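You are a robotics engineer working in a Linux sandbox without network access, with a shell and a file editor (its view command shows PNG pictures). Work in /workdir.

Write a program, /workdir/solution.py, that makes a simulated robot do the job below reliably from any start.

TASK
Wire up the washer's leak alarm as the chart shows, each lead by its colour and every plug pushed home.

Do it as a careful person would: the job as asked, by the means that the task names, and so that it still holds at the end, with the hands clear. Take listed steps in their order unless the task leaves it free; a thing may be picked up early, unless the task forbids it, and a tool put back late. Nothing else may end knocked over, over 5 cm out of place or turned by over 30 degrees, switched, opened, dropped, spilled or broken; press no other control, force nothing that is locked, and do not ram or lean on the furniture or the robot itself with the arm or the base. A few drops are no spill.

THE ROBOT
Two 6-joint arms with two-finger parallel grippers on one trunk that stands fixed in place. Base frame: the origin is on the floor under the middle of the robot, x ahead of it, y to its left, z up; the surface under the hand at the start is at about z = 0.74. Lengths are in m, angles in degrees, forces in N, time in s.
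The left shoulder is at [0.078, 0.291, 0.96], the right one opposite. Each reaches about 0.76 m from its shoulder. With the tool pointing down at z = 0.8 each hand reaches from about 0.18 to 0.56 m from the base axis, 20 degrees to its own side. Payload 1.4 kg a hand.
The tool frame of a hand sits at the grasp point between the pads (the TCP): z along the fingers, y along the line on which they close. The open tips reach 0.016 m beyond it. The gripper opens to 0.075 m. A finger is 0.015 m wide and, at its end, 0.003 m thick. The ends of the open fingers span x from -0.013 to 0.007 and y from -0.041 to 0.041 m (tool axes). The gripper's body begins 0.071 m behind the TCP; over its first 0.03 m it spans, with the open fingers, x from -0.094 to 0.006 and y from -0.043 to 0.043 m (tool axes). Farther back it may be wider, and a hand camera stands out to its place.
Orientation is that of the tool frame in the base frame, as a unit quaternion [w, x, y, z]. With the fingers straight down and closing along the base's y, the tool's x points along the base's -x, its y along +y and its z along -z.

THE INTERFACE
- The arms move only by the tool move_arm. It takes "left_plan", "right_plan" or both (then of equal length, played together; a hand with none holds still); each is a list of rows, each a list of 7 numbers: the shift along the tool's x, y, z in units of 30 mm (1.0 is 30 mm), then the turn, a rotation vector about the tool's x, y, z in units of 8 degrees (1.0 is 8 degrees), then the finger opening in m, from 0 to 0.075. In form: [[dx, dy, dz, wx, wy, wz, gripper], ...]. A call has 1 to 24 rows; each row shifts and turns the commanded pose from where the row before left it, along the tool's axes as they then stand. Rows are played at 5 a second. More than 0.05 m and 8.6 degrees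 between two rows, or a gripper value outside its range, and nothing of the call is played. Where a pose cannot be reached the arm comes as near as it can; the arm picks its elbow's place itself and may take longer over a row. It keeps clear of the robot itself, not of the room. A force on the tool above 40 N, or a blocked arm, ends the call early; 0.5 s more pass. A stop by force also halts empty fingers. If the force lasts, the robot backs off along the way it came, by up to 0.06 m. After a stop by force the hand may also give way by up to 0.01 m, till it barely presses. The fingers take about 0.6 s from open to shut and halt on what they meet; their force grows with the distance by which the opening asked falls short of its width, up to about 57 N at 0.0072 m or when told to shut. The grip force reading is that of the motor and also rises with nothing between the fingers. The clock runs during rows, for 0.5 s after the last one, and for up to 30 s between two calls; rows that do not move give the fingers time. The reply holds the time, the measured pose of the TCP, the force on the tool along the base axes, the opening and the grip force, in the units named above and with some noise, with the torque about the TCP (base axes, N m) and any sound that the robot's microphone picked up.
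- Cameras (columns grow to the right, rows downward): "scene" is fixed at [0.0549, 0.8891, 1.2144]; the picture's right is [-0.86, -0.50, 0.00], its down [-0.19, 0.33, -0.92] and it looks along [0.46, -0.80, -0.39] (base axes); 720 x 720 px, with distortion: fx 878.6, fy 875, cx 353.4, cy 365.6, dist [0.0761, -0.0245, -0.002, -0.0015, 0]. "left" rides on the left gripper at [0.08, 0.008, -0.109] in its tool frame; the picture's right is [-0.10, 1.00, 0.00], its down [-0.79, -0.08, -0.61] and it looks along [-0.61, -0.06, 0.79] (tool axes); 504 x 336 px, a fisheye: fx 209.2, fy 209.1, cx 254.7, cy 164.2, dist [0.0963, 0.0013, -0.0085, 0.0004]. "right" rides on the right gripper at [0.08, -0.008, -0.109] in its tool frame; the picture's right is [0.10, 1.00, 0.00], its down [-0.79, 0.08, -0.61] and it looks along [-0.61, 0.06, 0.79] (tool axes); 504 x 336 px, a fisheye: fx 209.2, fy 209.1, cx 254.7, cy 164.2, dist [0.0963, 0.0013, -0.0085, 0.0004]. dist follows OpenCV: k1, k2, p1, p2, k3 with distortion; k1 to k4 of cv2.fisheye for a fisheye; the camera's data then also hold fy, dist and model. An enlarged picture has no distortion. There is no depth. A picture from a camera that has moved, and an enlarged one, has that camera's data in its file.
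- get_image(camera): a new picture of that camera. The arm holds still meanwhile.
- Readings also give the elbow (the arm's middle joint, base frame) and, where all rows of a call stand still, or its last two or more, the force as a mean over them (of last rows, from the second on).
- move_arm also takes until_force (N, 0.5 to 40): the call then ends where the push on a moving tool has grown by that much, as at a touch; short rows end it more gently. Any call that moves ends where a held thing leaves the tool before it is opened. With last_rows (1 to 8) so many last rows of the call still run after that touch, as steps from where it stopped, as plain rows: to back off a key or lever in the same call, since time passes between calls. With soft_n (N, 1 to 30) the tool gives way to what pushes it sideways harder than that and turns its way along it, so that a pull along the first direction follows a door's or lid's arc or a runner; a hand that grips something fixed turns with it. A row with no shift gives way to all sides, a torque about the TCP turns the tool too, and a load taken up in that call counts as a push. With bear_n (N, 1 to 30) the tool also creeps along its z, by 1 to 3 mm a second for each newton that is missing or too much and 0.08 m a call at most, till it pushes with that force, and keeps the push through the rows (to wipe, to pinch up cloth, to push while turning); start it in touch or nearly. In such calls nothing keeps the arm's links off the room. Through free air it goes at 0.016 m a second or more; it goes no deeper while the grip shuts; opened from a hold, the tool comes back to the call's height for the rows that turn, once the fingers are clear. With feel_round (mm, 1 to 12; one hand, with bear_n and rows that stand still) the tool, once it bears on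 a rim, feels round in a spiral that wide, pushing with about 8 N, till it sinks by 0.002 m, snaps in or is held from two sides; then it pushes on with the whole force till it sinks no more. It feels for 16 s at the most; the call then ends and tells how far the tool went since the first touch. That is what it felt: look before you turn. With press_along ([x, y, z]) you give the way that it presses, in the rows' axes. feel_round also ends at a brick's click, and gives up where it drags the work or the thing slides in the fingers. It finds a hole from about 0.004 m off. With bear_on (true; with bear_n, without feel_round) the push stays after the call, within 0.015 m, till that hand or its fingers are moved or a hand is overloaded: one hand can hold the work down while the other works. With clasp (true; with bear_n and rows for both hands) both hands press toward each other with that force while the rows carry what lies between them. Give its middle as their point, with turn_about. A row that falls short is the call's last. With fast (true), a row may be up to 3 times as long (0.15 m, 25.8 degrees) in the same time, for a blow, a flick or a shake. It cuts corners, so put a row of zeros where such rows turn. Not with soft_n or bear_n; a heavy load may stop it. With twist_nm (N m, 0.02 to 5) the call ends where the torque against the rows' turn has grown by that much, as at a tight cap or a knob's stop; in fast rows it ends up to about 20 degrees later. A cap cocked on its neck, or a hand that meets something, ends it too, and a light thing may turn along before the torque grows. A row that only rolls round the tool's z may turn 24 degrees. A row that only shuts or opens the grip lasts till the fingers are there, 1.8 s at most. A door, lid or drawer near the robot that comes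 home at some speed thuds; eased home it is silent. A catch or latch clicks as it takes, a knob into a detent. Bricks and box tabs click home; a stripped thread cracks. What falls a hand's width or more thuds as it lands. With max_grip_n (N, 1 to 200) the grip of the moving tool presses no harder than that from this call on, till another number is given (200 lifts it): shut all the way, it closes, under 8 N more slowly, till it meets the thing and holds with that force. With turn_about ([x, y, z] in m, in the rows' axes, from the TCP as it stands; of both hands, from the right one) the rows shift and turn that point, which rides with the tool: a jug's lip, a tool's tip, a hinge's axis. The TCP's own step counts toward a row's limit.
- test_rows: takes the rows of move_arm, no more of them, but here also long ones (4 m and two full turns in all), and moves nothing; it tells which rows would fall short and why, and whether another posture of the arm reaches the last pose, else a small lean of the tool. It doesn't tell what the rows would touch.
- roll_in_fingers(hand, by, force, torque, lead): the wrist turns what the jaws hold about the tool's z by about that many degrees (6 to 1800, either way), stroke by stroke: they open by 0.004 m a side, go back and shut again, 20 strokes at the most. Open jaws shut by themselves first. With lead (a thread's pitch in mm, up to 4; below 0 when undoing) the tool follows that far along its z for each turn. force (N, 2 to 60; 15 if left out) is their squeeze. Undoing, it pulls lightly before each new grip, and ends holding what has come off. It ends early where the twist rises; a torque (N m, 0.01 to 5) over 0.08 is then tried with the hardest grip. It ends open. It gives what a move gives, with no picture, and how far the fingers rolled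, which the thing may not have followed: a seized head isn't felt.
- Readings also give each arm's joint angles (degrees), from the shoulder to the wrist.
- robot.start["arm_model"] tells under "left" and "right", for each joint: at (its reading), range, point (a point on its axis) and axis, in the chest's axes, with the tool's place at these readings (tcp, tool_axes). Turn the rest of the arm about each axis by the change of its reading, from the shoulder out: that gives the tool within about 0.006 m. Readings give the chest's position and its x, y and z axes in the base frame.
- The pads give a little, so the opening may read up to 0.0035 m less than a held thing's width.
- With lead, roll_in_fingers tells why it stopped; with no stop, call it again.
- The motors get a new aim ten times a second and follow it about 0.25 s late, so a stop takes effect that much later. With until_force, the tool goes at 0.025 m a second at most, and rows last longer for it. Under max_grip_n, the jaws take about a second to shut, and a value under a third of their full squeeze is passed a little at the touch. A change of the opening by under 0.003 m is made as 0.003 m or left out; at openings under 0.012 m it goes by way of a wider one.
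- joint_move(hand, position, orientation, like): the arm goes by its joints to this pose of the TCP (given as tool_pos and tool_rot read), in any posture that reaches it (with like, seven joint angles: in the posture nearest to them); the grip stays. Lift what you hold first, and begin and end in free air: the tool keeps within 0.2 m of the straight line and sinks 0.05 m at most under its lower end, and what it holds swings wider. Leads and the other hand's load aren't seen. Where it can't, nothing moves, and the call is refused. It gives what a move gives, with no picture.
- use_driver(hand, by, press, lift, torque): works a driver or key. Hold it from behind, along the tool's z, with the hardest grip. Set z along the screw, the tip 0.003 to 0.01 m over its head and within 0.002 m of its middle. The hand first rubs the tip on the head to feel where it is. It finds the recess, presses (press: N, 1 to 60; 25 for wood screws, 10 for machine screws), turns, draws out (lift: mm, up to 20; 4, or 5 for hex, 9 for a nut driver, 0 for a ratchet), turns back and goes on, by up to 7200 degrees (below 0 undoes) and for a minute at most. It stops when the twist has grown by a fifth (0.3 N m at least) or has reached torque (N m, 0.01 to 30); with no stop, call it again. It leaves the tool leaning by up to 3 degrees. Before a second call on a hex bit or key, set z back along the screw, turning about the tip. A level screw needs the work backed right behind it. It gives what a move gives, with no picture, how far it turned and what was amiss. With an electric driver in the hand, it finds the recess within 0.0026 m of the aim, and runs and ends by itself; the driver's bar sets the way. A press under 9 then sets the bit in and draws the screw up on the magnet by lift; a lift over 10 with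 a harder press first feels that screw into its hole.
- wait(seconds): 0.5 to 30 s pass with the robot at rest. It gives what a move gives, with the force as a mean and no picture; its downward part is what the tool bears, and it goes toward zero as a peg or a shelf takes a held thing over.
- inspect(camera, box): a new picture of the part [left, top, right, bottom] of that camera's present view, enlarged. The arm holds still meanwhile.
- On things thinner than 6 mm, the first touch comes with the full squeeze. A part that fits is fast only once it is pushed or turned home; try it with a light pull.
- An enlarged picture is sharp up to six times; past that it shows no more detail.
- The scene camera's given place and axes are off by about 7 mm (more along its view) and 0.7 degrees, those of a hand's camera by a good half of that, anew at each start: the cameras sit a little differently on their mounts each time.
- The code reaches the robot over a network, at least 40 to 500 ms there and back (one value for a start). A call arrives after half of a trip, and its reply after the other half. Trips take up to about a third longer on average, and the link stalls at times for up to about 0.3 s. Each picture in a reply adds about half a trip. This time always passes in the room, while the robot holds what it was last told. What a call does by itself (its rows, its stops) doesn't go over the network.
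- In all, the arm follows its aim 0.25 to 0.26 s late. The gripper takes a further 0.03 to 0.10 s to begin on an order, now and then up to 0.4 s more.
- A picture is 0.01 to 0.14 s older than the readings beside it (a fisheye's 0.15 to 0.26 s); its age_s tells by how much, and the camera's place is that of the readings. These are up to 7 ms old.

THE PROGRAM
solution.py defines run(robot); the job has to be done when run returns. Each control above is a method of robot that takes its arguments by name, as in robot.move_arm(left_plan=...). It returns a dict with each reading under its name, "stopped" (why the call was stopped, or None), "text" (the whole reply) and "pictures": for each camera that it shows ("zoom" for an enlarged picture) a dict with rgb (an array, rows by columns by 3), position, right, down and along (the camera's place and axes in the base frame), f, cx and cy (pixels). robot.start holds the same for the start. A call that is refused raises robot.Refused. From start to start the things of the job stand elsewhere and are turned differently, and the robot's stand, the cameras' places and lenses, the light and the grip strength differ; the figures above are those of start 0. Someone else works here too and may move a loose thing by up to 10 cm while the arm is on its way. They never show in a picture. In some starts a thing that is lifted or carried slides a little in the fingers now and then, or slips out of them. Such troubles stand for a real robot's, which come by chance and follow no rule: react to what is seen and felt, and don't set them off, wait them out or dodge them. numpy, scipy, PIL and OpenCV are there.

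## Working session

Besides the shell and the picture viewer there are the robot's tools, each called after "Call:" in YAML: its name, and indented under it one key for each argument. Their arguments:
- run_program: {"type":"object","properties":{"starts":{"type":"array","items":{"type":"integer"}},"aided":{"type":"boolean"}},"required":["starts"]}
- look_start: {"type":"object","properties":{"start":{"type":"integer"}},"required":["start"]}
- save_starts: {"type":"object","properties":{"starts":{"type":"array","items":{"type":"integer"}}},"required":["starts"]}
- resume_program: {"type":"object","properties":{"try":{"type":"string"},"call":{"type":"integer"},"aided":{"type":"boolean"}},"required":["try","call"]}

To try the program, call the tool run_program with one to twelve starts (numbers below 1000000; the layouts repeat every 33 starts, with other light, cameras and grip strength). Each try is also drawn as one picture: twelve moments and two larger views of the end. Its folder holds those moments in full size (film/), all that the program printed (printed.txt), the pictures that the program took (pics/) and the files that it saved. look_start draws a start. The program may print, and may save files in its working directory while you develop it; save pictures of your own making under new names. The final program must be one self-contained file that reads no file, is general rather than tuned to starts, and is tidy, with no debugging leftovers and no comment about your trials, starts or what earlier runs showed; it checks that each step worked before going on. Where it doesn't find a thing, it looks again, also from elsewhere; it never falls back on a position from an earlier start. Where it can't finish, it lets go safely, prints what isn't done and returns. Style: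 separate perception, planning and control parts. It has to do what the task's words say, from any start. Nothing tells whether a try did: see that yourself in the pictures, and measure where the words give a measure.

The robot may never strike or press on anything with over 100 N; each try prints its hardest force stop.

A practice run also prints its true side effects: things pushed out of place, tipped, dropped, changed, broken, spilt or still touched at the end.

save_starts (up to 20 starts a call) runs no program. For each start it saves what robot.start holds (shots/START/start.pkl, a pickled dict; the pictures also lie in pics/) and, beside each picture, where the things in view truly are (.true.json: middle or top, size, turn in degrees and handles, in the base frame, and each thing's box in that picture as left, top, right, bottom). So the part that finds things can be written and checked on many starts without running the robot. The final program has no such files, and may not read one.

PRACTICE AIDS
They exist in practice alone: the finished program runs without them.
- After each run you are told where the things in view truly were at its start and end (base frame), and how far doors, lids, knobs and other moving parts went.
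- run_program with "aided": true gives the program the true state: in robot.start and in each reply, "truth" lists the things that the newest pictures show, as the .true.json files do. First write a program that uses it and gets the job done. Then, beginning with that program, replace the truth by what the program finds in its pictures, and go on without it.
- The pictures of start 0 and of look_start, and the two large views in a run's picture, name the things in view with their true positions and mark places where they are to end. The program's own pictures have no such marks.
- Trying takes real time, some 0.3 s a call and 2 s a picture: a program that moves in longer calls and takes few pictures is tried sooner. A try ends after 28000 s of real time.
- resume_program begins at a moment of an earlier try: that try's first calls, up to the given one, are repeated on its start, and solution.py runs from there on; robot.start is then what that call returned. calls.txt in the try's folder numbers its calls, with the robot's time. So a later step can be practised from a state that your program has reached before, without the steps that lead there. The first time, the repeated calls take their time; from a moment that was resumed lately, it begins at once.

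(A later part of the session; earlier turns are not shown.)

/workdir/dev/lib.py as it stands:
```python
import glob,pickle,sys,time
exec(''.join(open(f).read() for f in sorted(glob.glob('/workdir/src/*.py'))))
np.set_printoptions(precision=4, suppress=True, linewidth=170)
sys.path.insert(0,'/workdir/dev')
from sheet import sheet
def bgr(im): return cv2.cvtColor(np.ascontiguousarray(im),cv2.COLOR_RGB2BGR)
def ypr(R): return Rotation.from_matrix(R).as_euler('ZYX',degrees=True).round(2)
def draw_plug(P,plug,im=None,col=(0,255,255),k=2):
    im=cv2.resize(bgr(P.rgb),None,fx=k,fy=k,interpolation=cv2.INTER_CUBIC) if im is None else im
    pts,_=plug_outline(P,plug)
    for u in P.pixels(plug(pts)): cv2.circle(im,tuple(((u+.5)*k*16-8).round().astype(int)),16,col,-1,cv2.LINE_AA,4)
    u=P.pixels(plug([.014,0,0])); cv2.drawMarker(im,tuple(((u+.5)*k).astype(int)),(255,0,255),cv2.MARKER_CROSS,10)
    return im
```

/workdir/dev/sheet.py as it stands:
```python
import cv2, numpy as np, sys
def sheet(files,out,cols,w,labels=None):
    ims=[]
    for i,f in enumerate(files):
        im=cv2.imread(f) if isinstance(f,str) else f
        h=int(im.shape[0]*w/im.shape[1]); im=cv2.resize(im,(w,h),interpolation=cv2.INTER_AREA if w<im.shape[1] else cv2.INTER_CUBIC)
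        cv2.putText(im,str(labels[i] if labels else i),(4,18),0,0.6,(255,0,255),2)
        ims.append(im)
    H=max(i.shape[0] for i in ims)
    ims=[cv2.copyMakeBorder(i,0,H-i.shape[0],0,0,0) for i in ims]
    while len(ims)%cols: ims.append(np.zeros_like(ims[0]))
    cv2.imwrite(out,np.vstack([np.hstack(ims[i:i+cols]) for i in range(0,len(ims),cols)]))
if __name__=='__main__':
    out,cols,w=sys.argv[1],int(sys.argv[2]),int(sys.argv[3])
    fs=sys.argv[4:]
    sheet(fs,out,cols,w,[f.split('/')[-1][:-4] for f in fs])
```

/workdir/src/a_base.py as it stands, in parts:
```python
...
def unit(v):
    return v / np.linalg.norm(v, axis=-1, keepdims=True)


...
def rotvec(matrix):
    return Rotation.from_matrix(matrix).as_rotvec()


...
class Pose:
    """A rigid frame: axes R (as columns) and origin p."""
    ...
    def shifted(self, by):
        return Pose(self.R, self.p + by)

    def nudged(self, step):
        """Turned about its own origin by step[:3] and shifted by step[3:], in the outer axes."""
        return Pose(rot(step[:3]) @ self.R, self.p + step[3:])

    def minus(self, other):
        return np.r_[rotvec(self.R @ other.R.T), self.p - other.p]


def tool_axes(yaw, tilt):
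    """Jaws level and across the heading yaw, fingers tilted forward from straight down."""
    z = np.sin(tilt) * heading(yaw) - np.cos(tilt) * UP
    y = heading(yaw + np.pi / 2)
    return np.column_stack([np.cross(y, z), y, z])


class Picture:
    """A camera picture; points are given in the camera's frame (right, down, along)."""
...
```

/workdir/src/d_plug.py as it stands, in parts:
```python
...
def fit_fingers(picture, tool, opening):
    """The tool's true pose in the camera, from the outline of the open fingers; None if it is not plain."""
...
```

View /workdir/view/a.png

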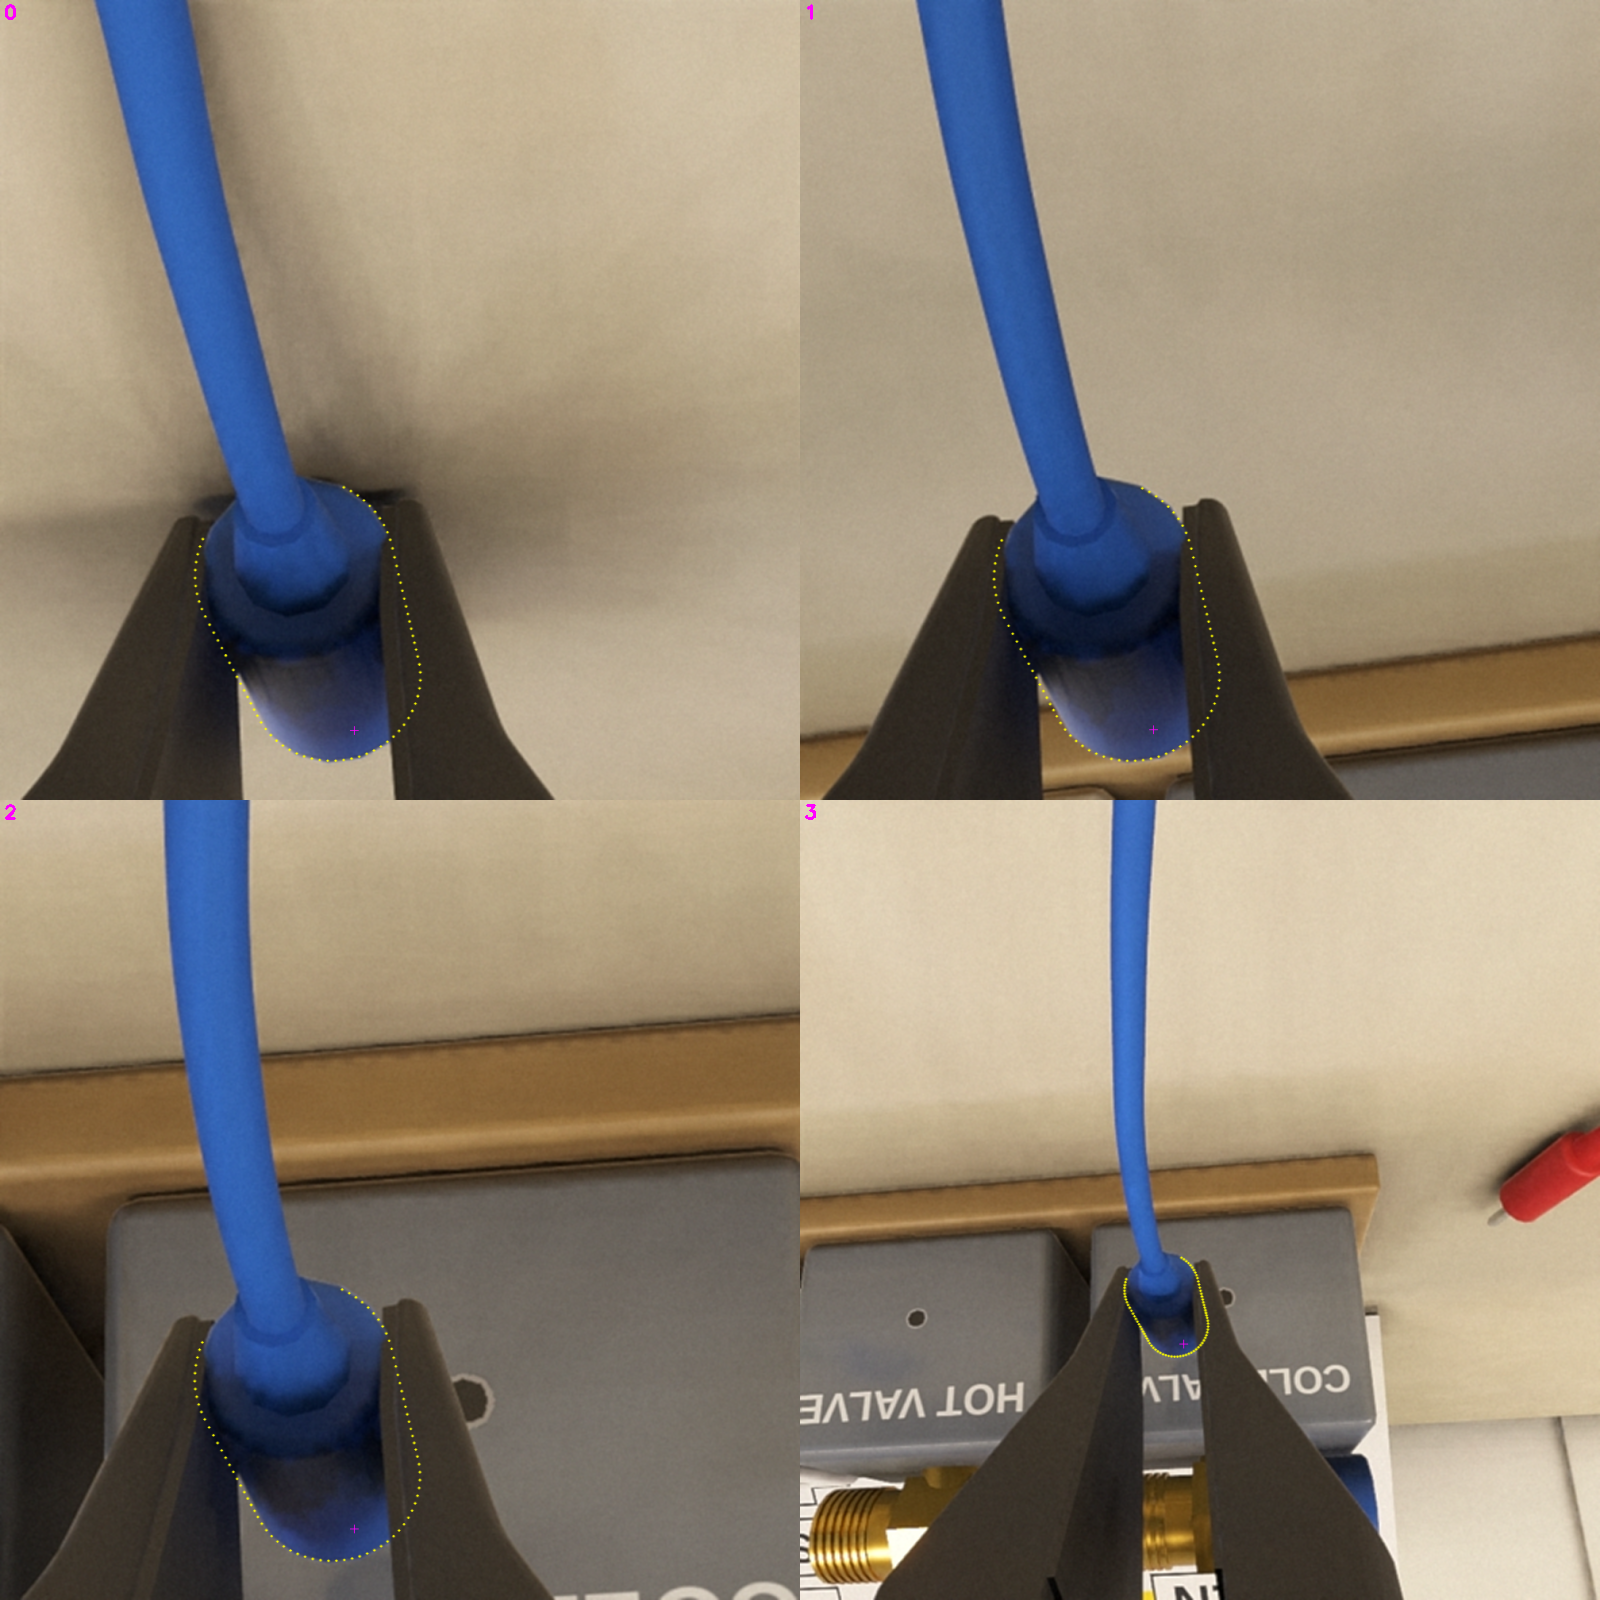

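```bash
cd /workdir; cat > dev/t7.py <<'E'
from lib import *
for side in ('left','right'):
    out=[]
    for i in range(33):
        st=pickle.load(open(f'shots/{i}/start.pkl','rb')); m=st['arm_model'][side]; P=Picture(st['pictures'][side]); P.balanced=P.rgb.astype('f')
        T=Pose(Rotation.from_matrix(np.array(m['tool_axes']).T).as_matrix(),st[side+'_tool_pos']); g=P.read.inv@T
        f=fit_fingers(P,g@Pose(p=[0,0,-.007]),st[side+'_gripper_width'])
        if f is not None: out.append((g.inv@f).p*1000)
    print(side,len(out),np.mean(out,0),np.std(out,0))
E
python3 dev/t7.py
cat > dev/x_exp.py <<'E'
import pickle
np.set_printoptions(precision=4, suppress=True, linewidth=170)
def ypr(R): return Rotation.from_matrix(R).as_euler('ZYX',degrees=True).round(2)
def qR(q): return Rotation.from_quat([*q[1:],q[0]]).as_matrix()
ST=pickle.load(open('/workdir/shots/0/start.pkl','rb'))
LOG={}
def keep(name,o):
    LOG[name]=o; pickle.dump(LOG,open('log.pkl','wb')); return o
class Kin:
    IDX=[0,1,3,4,5,6]
    def __init__(s,start,side):
        m=start['arm_model'][side]; C=np.array(start['chest axes']).T; c=np.array(start['chest position'])
        s.q0=np.radians(np.array(m['at'])[s.IDX]); s.lim=np.radians(np.array(m['range'])[s.IDX])
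        s.pt=np.array(m['point'])[s.IDX]@C.T+c; s.ax=unit(np.array(m['axis'])[s.IDX]@C.T)
        s.T0=Pose(Rotation.from_matrix(C@np.array(m['tool_axes']).T).as_matrix(),C@np.array(m['tcp'])+c)
    def fk(s,q,jac=False):
        T=Pose(); A=[];P=[]
        for a,p,d in zip(s.ax,s.pt,q-s.q0):
            A.append(T.R@a); P.append(T(p)); Rj=rot(a*d); T=T@Pose(Rj,p-Rj@p)
        T=T@s.T0
        if not jac: return T
        A=np.array(A); return T,np.vstack([A.T,np.cross(A,T.p-np.array(P)).T])
class A:
    def __init__(s,robot,side,cmd=None,g=.075):
        s.r,s.side,s.g=robot,side,g; s.k=Kin(ST,side); s.upd(robot.start); s.cmd=cmd or s.T
    def upd(s,o):
        s.o=o; s.T=Pose(qR(o[s.side+'_tool_rot']),o[s.side+'_tool_pos']); s.q=np.radians(np.array(o[s.side+'_joint angles'])[Kin.IDX]); s.F=np.array(o[s.side+'_wrist_force'])
    def play(s,path,quiet=False,**kw):
        rows=[]
        for P in path:
            d=s.cmd.inv@P; rows.append([float(v) for v in (*(d.p/.03),*(np.degrees(rotvec(d.R))/8),s.g)]); s.cmd=P
        for i in range(0,len(rows),24):
            o=s.r.move_arm(**{s.side+'_plan':rows[i:i+24]},**kw); s.upd(o)
            if o['stopped']: break
        if not quiet:
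            J=s.k.fk(s.q,True)[1]; e=s.T.minus(s.cmd)
            print(f"t={o['clock']:.1f}",s.T.p,'e',(e[3:]*1000).round(1),'dq',np.degrees(np.linalg.solve(J,e)).round(2),'F',s.F,'w',o[s.side+'_gripper_width'],o['stopped'] or '',[l for l in o['text'].split('\n') if ': ' not in l[:40] and l!=o['stopped']] or '')
        return o
    def line(s,P,step=.03,n=None):
        d=P.minus(s.cmd); n=n or max(1,int(np.ceil(max(np.linalg.norm(d[3:])/step,np.degrees(np.linalg.norm(d[:3]))/7))))
        return [s.cmd.nudged(d*(k+1)/n) for k in range(n)]
    def go(s,P,step=.03,n=None,still=0,**kw): return s.play(s.line(P,step,n)+[P]*still,**kw)
def zoom(robot,cam,uv,half,name=None):
    W,H=(720,720) if cam=='scene' else (504,336)
    u=min(max(uv[0],half),W-half); v=min(max(uv[1],half),H-half)
    o=robot.inspect(camera=cam,box=[int(u-half),int(v-half),int(u+half),int(v+half)])
    if name: keep(name,o)
    P=Picture(o['pictures']['zoom']); P.balanced=P.rgb.astype('f'); P.o=o; return P
MREAD=Pose(rot([-0.49641, -0.54702, 1.60155]),[0.08015, 0.00768, -0.10859])
TOOL=MREAD.shifted([-.0001,.0079,.0074]).inv
E
cat src/*.py dev/x_exp.py > solution.py; cat >> solution.py <<'E'
def run(robot):
    print('arm_model' in robot.start)
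    L=A(robot,'left',Pose(tool_axes(np.radians(2),np.radians(30)),[.44,.27,.79]),0.0)
    C=L.cmd.shifted([-.02,0,0]); L.go(C)
    J=L.k.fk(L.q,True)[1]
    for j in range(6):
        for s in (1,-1,1):
            dq=np.zeros(6); dq[j]=s*np.radians(1.6 if j<3 else 3); print(j,s,end=' '); L.go(C.nudged(J@dq))
    for amp in (1,):
      for trial in range(3):
        L.go(C.shifted(np.random.uniform(-.008,.008,3)))
        d=np.radians([.5,.5,.6,.6,.6,.6])
        L.play([C.nudged(J@(d*a*(-1)**k)) for k,a in enumerate(np.linspace(2,.4,11)) for _ in range(2)]+[C])
    o=robot.joint_move(hand='left',position=list(C.p),orientation=[float(v) for v in np.roll(Rotation.from_matrix(C.R).as_quat(),1)],like=L.o['left_joint angles']); print(o['text'][-300:],o['clock']); L.upd(o); L.go(C)
    print(robot.test_rows(left_plan=[[0,0,1,0,0,0,0]])['text'])
    print(robot.test_rows(left_plan=[[-20,0,1,0,0,0,0]]))
E
```

```text
left 33 [ 1.1599 -0.587  -1.861 ] [3.3574 2.5598 5.0098]
right 32 [ 1.0117 -0.7669 -3.9639] [3.7114 2.332  4.2038]
```

Call:
resume_program:
  try: "runs/007_start0"
  call: 9

```text
start 0: the program ran to its end; ended at 54 s after 29 calls; force stops 0; side effects: leak blue lead a is still touched; picture: runs/008_start0/film.png
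truly, at the start (base frame, m): blue lead middle [0.24, 0.174, 0.743]; blue plug middle [0.358, 0.201, 0.747], turned -99.0 degrees; blue plug middle [0.343, 0.111, 0.747], turned -99.0 degrees; red lead middle [0.402, 0.45, 0.743]; red plug middle [0.523, 0.459, 0.747], turned -108.0 degrees; red plug middle [0.494, 0.372, 0.747], turned -108.0 degrees; yellow lead middle [0.26, -0.032, 0.744]; yellow plug middle [0.369, 0.02, 0.747], turned -83.0 degrees; yellow plug middle [0.374, -0.065, 0.747], turned -85.0 degrees; green lead middle [0.307, 0.041, 0.743]; green plug middle [0.433, 0.065, 0.747], turned -103.0 degrees; green plug middle [0.398, -0.027, 0.747], turned -96.0 degrees; black lead middle [0.562, -0.363, 0.743]; black plug middle [0.661, -0.297, 0.747], turned -79.0 degrees; black plug middle [0.678, -0.388, 0.747], turned -79.0 degrees
truly, at the end (base frame, m): blue lead middle [0.295, 0.233, 0.755]; blue plug middle [0.43, 0.27, 0.787], turned -90.0 degrees; blue plug middle [0.348, 0.105, 0.747], turned -136.0 degrees; red lead middle [0.402, 0.45, 0.743]; red plug middle [0.523, 0.459, 0.747], turned -108.0 degrees; red plug middle [0.494, 0.372, 0.747], turned -108.0 degrees; yellow lead middle [0.26, -0.032, 0.744]; yellow plug middle [0.369, 0.02, 0.747], turned -83.0 degrees; yellow plug middle [0.374, -0.065, 0.747], turned -85.0 degrees; green lead middle [0.307, 0.041, 0.743]; green plug middle [0.433, 0.065, 0.747], turned -103.0 degrees; green plug middle [0.398, -0.027, 0.747], turned -96.0 degrees; black lead middle [0.562, -0.363, 0.743]; black plug middle [0.661, -0.297, 0.747], turned -79.0 degrees; black plug middle [0.678, -0.388, 0.747], turned -79.0 degrees; wiring chart middle [0.721, 0.144, 0.873], turned -84.0 degrees
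.2] w 0.0124  ["left joints allow a turn about the tool's z of: [130.0, -110.0]"]
5 -1 t=30.9 [0.4129 0.2754 0.7854] e [-7.   3.1 -4.6] dq [-0.23  0.16  0.83  0.17  0.46  0.47] F [ 0.4  0.1 -1.3] w 0.0124  ["left joints allow a turn about the tool's z of: [120.0, -120.0]"]
5 1 t=31.9 [0.4139 0.2708 0.7856] e [-6.2  3.1 -4.4] dq [-0.23  0.18  0.79  0.01  0.28 -0.31] F [ 1.4  0.5 -1.1] w 0.0124  ["left joints allow a turn about the tool's z of: [130.0, -110.0]"]
t=32.9 [0.4129 0.2754 0.7904] e [-5.1  0.3 -5.2] dq [ 0.18  0.52  0.54 -0.08  0.5   0.57] F [ 0.3 -0.5 -1.3] w 0.0124  ["left joints allow a turn about the tool's z of: [130.0, -110.0]"]
t=38.2 [0.4145 0.2732 0.7879] e [-5.5  3.2 -2.1] dq [-0.49 -0.37  1.08 -0.28 -0.2  -0.29] F [ 0.4  0.1 -0.6] w 0.0124  ["left joints allow a turn about the tool's z of: [130.0, -110.0]"]
t=39.2 [0.4117 0.273  0.7907] e [-2.4  2.  -2.7] dq [-0.25  0.16  0.57 -0.52  0.05 -0.12] F [ 1.2 -0.7 -0.8] w 0.0124  ["left joints allow a turn about the tool's z of: [130.0, -110.0]"]
t=44.6 [0.4146 0.2711 0.7877] e [-5.4  1.1 -2.3] dq [-0.03 -0.33  1.15 -0.48  0.15  0.08] F [-0.7  0.1 -0.4] w 0.0124  ["left joints allow a turn about the tool's z of: [130.0, -110.0]"]
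t=45.5 [0.4099 0.2714 0.7894] e [-3.   1.5 -3.6] dq [-0.15  0.31  0.64 -0.62  0.09 -0.03] F [ 2.3 -1.  -2.1] w 0.0124  ["left joints allow a turn about the tool's z of: [130.0, -110.0]"]
t=51.0 [0.4159 0.2709 0.7881] e [-4.1  0.9 -1.9] dq [-0.14 -0.21  0.82 -0.31 -0.13  0.04] F [ 0.4 -0.6  0.6] w 0.0124  ["left joints allow a turn about the tool's z of: [130.0, -110.0]"]
 -0.2, 0.0]
right_moment: [0.01, -0.02, 0.0]
right_gripper_width: 0.075
right_gripper_force: 0.1
right_joint angles: [-29.6, 5.0, 0.0, 97.0, 78.0, 91.0, -29.2]
right_elbow: [0.0969, -0.3209, 1.223]
chest position: [0.0001, -0.0, 0.9599]
chest axes: [[1.0, 0.0, 0.0], [0.0, 1.0, 0.0], [0.0, 0.0, 1.0]] 51.9
t=52.9 [0.416  0.2698 0.7883] e [-4.  -0.2 -1.7] dq [ 0.06 -0.21  0.76 -0.23 -0.03  0.21] F [-0.7  1.1  0. ] w 0.0124  ["left joints allow a turn about the tool's z of: [130.0, -110.0]"]
every row is in reach
{'stopped': None, 'text': "left hand would fall short: row 1 (row 1: the arm can't take that pose from this posture; short by 0.343 m and 0.0 degrees; no clear posture reaches the last pose from here)", 'left hand would fall short': "row 1 (row 1: the arm can't take that pose from this posture; short by 0.343 m and 0.0 degrees; no clear posture reaches the last pose from here)", 'pictures': {}}
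```

```bash
cd /workdir; head -c 4000 $(ls -d runs/*|tail -1)/printed.txt
```

```text
True
t=14.3 [0.416  0.2724 0.7862] e [-4.   2.4 -3.8] dq [-0.28  0.5  -0.01  0.67  0.06 -0.12] F [ 2.5  0.7 -1.6] w 0.0124  ["left joints allow a turn about the tool's z of: [130.0, -110.0]"]
0 1 t=15.2 [0.4156 0.2629 0.7876] e [-3.6  2.8 -2.4] dq [-0.42  0.18  0.11  0.63 -0.14 -0.17] F [ 2.1  0.3 -1.9] w 0.0124  ["left joints allow a turn about the tool's z of: [130.0, -110.0]"]
0 -1 t=16.2 [0.4164 0.2802 0.7871] e [-4.4  0.3 -2.9] dq [-0.05  0.2   0.26  0.46 -0.16 -0.15] F [ 0.  -0.9 -1.9] w 0.0124  ["left joints allow a turn about the tool's z of: [130.0, -110.0]"]
0 1 t=17.2 [0.4145 0.2632 0.7861] e [-4.7  3.1 -3.9] dq [-0.46  0.28  0.48  0.16 -0.13 -0.08] F [-0.5  0.3  0.3] w 0.0124  ["left joints allow a turn about the tool's z of: [130.0, -110.0]"]
1 1 t=18.1 [0.4152 0.27   0.7864] e [ 0.  -0.5  5.8] dq [ 0.06 -1.33  0.39  0.27 -0.06 -0.12] F [-1.  -0.1  1. ] w 0.0124  ["left joints allow a turn about the tool's z of: [130.0, -110.0]"]
1 -1 t=19.1 [0.419  0.2705 0.7929] e [-5.8  1.  -6.5] dq [-0.08  0.69  0.55 -0.03 -0.06 -0.06] F [ 0.7 -1.5 -1.1] w 0.0124  ["left joints allow a turn about the tool's z of: [130.0, -110.0]"]
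1 1 t=20.1 [0.414  0.271  0.7834] e [-1.2  0.5  2.8] dq [-0.13 -0.8   0.38  0.21 -0.17 -0.15] F [-1.1 -0.5  0.5] w 0.0124  ["left joints allow a turn about the tool's z of: [130.0, -110.0]"]
2 1 t=21.0 [0.4047 0.2722 0.7789] e [-3.6  1.1 -4.3] dq [-0.19  0.59  0.22  0.04 -0.19 -0.17] F [ 1.6  0.2 -1.1] w 0.0124  ["left joints allow a turn about the tool's z of: [130.0, -110.0]"]
2 -1 t=22.0 [0.4235 0.2706 0.7908] e [-8.2  1.7 -6. ] dq [-0.19  0.3   0.85  0.3  -0.14 -0.14] F [-0.5  0.1 -0.9] w 0.0124  ["left joints allow a turn about the tool's z of: [130.0, -110.0]"]
2 1 t=22.9 [0.4071 0.2722 0.7816] e [-1.2  1.1 -1.6] dq [-0.21  0.26 -0.01  0.14 -0.12 -0.1 ] F [ 0.7 -0.3 -0.7] w 0.0124  ["left joints allow a turn about the tool's z of: [130.0, -110.0]"]
3 1 t=23.9 [0.3998 0.2727 0.7798] e [-8.1  1.6 -6.2] dq [-0.16  0.25  1.43 -0.79 -0.09 -0.12] F [ 0.7  0.  -1.4] w 0.0124  ["left joints allow a turn about the tool's z of: [130.0, -110.0]"]
3 -1 t=24.9 [0.4224 0.2708 0.7877] e [-9.7  1.9 -6.3] dq [-0.19  0.1   1.29  0.02 -0.08 -0.07] F [ 0.7  0.  -1.1] w 0.0124  ["left joints allow a turn about the tool's z of: [130.0, -110.0]"]
3 1 t=25.8 [0.4017 0.2738 0.7807] e [-6.2  2.7 -5.3] dq [-0.45  0.25  1.19 -0.8  -0.25 -0.15] F [-0.4 -0.8 -1.6] w 0.0124  ["left joints allow a turn about the tool's z of: [130.0, -110.0]"]
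4 1 t=26.8 [0.4103 0.28   0.7839] e [-10.4   1.3  -6.4] dq [-0.22  0.17  1.19  0.26 -0.38 -0.15] F [ 2.7  0.6 -0.9] w 0.0124  ["left joints allow a turn about the tool's z of: [130.0, -110.0]"]
4 -1 t=27.8 [0.4094 0.2651 0.7834] e [-9.9  3.8 -6.3] dq [-0.31  0.2   1.15  0.27  0.27 -0.21] F [-1.3  0.  -1.3] w 0.0124  ["left joints allow a turn about the tool's z of: [130.0, -110.0]"]
4 1 t=29.1 [0.4124 0.2801 0.7848] e [-8.3  1.4 -5.5] dq [-0.2   0.25  0.85  0.33 -0.22 -0.06] F [-1.3  1.2 -1.4] w 0.0124  ["left joints allow a turn about the tool's z of: [130.0, -110.0]"]
5 1 t=30.0 [0.4129 0.272  0.7853] e [-7.2  4.3 -4.7] dq [-0.25  0.13  0.91  0.07  0.56 -0.51] F [-0.2  0.  -1.2] w 0.0124  ["left joints allow a turn about the tool's z of: [130.0, -110.0]"]
5 -1 t=30.9 [0.4129 0.2754 0.7854] e [-7.   3.1 -4.6] dq [-0.23  0.16  0.83  0.17  0.46  0.47] F [ 0.4  0.1 -1.3] w 0.0124  ["left joints allow a turn about the tool's z of: [120.0, -120.0]"]
5 1 t=31.9 [0.4139 0.2708 0.7856] e [-6.2  3.1 -4.4] dq [-0.23  0.18  0.79  0.01  0.28 -0.31] F [ 1.4  0.5 -1.1] w 0.0124  ["left joints allow a turn about the tool's z of: [130.0, -110.0]"]
t=32.9 [0.4129 0.2754 0.7904] e [-5.1  0.3 -5.2] dq [ 0.18  0.52  0.54 -0.08  0.5   0.57] F [ 0.3 -0.5 -1.3] w 0.0124  ["left joints allow a turn about the tool's z of: [130.0, -110.0]"]
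t=38.2 [0.4145 0.2732 0.7879] e [-5.5  3.2 -2.1] dq [-0.49 -0.37  1.08 -0.28 -0.2  -0.29] F [ 0.4  0.1 -0.6] w 0.0124  ["left joints allow a turn about the tool's z of: [130.
```

```bash
cd /workdir; ls; ls runs; wc -l src/*.py dev/*.py; cat src/a_base.py src/b_model.py
```

```text
dev
pics
runs
shots
solution.py
src
start0
view
002_start1
004_start0
005_start0
006_start0
007_start0
008_start0
  114 src/a_base.py
   43 src/b_model.py
  141 src/c_face.py
  221 src/d_plug.py
   78 dev/ba.py
   21 dev/letters.py
   13 dev/lib.py
   16 dev/sheet.py
   10 dev/show.py
   28 dev/t1.py
   34 dev/t2.py
   11 dev/t3.py
   18 dev/t4.py
   14 dev/t5.py
   27 dev/t6.py
    9 dev/t7.py
   69 dev/x_base.py
   50 dev/x_exp.py
  917 total
"""Wires up the washer's leak alarm: every lead goes into its two sockets and is pushed home."""
from collections import namedtuple

import cv2
import numpy as np
from scipy.optimize import least_squares
from scipy.spatial.transform import Rotation

MM = 0.001
UP = np.array([0.0, 0.0, 1.0])

# ======================================================================================
# Geometry
# ======================================================================================


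def unit(v):
    return v / np.linalg.norm(v, axis=-1, keepdims=True)


def rot(vector):
    return cv2.Rodrigues(np.asarray(vector, float))[0]


def rotvec(matrix):
    return Rotation.from_matrix(matrix).as_rotvec()


def heading(yaw):
    return np.array([np.cos(yaw), np.sin(yaw), 0.0])


def wrap(angle):
    return (angle + np.pi) % (2 * np.pi) - np.pi


class Pose:
    """A rigid frame: axes R (as columns) and origin p."""

    def __init__(self, R=None, p=None):
        self.R = np.eye(3) if R is None else np.array(R, float)
        self.p = np.zeros(3) if p is None else np.array(p, float)

    def __matmul__(self, other):
        return Pose(self.R @ other.R, self.R @ other.p + self.p)

    def __call__(self, points):
        return np.asarray(points) @ self.R.T + self.p

    @property
    def inv(self):
        return Pose(self.R.T, -self.R.T @ self.p)

    def shifted(self, by):
        return Pose(self.R, self.p + by)

    def nudged(self, step):
        """Turned about its own origin by step[:3] and shifted by step[3:], in the outer axes."""
        return Pose(rot(step[:3]) @ self.R, self.p + step[3:])

    def minus(self, other):
        return np.r_[rotvec(self.R @ other.R.T), self.p - other.p]


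def tool_axes(yaw, tilt):
    """Jaws level and across the heading yaw, fingers tilted forward from straight down."""
    z = np.sin(tilt) * heading(yaw) - np.cos(tilt) * UP
    y = heading(yaw + np.pi / 2)
    return np.column_stack([np.cross(y, z), y, z])


class Picture:
    """A camera picture; points are given in the camera's frame (right, down, along)."""

    def __init__(self, data):
        self.rgb = np.asarray(data["rgb"], np.uint8)
        axes = np.column_stack([data["right"], data["down"], data["along"]])
        self.read = Pose(Rotation.from_matrix(axes).as_matrix(), data["position"])
        self.focal = np.array([data["f"], data.get("fy", data["f"])], float)
        self.centre = np.array([data["cx"], data["cy"]], float)
        self.dist = data.get("dist")
        self.fisheye = data.get("model") == "fisheye"
        self.pose = self.read

    def pixels(self, points):
        x, y, z = np.moveaxis(np.asarray(points, float), -1, 0)
        if self.fisheye:
            r = np.maximum(np.hypot(x, y), 1e-9)
            t = np.arctan2(r, z)
            k = self.dist
            s = t * (1 + t**2 * (k[0] + t**2 * (k[1] + t**2 * (k[2] + t**2 * k[3])))) / r
            s = np.where(t < 1.15, s, 1e3 / r)
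            a, b = x * s, y * s
        else:
            z = np.maximum(z, 1e-4)
            a, b = x / z, y / z
            if self.dist is not None:
                k1, k2, p1, p2, k3 = self.dist
                r2 = np.minimum(a * a + b * b, 1.0)
                s = 1 + r2 * (k1 + r2 * (k2 + r2 * k3))
                a, b = (a * s + 2 * p1 * a * b + p2 * (r2 + 2 * a * a),
                        b * s + p1 * (r2 + 2 * b * b) + 2 * p2 * a * b)
        return np.stack([a, b], -1) * self.focal + self.centre

    def inside(self, uv, margin=0):
        h, w = self.rgb.shape[:2]
        return ((uv >= margin) & (uv <= np.array([w, h]) - 1 - margin)).all(-1)


def sample(image, uv):
    uv = np.clip(uv, -1e4, 1e4).astype(np.float32)
    return cv2.remap(image, uv[..., 0], uv[..., 1], cv2.INTER_LINEAR, borderMode=cv2.BORDER_REPLICATE)


# ======================================================================================
# What the things look like (sizes in mm)
# ======================================================================================
# Board frame: x into the front faces, y to the left along the row, z up; the origin is
# the controller's middle socket.

Socket = namedtuple("Socket", "y bore label text_z text_height letters face ink")
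SOCKETS = {
    "cold valve": Socket(220.37, 2.2, "COLDVALVE", 22.3, 6.5, [
        (-25.9, 6.0), (-19.05, 6.5), (-12.45, 4.9), (-6.5, 5.8), (2.3, 5.8), (8.1, 6.0), (14.35, 4.9),
        (19.45, 5.9), (25.75, 5.3)], 110, 200),
    "hot valve": Socket(140.95, 2.2, "HOTVALVE", 22.37, 7.5, [
        (-25.8, 6.4), (-17.9, 7.4), (-10.55, 6.3), (-1.0, 6.8), (5.7, 7.0), (12.95, 5.5), (18.75, 6.9),
        (25.9, 6.0)], 110, 200),
    "controller cold": Socket(78.6, 2.2, "COLD", 22.42, 8.5, [
        (-13.0, 7.8), (-4.1, 8.4), (4.6, 6.2), (12.55, 7.5)], 205, 60),
    "controller hot": Socket(39.35, 2.2, "HOT", 22.5, 11.0, [(-11.45, 9.3), (0.5, 11.0), (11.6, 9.4)], 205, 60),
    "controller siren": Socket(0.0, 2.2, "SIREN", 22.6, 7.8, [
        (-13.95, 6.7), (-8.6, 1.6), (-2.75, 7.1), (5.1, 6.4), (12.85, 6.7)], 205, 60),
    "controller sensor": Socket(-39.4, 2.2, "SENSOR", 22.56, 5.8, [
        (-14.95, 4.9), (-9.4, 4.6), (-3.65, 4.9), (2.05, 4.9), (7.95, 5.7), (14.25, 5.1)], 205, 60),
    "controller power": Socket(-79.0, 3.15, "POWER", 22.62, 6.3, [
        (-14.15, 5.1), (-7.7, 6.2), (-0.05, 8.5), (7.45, 5.1), (13.7, 5.4)], 205, 60),
    "siren": Socket(-141.35, 2.2, "SIREN", 22.7, 11.0, [
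        (-19.35, 9.5), (-11.65, 2.3), (-3.45, 9.9), (7.6, 9.0), (18.4, 9.4)], 135, 60),
    "battery": Socket(-218.6, 3.15, "BATTERY", 22.6, 9.1, [
        (-25.15, 8.0), (-16.0, 8.6), (-8.3, 7.8), (-0.3, 7.8), (8.0, 7.5), (16.95, 8.2), (25.4, 8.0)], 62, 200),
    "sensor": Socket(-296.0, 2.2, "SENSOR", 22.7, 9.8, [
        (-25.55, 8.3), (-15.85, 7.9), (-6.05, 8.3), (3.75, 8.3), (14.1, 9.8), (24.95, 8.7)], 215, 60),
}

# Plug frame: x along the pin, the origin in the middle of the body's front.
BODY_RADIUS, BODY_LENGTH = 6.9, 26.0
PLUG_PROFILE = [(0.0, 6.1), (-0.7, 6.9), (-24.6, 6.9), (-25.6, 6.5), (-26.0, 5.6)]
RELIEF_PROFILE = [(-26.0, 4.1), (-36.0, 2.7)]
PIN_LENGTH = {"blue": 14.0, "red": 14.0, "yellow": 14.0, "green": 14.0, "black": 10.0}

# Tool frame: the outer edge of a finger's back, as (thickness, z), and its side view, as (x, z).
FINGER_BACK = 6.0
FINGER_EDGE = [(2.75, 14.0), (7.5, -10.5), (12.5, -21.0)]
FINGER_SIDE = [(6.0, 16.0), (-5.5, 16.0), (-43.0, -29.0), (-94.0, -50.0), (-94.0, -71.0), (6.0, -71.0)]
```

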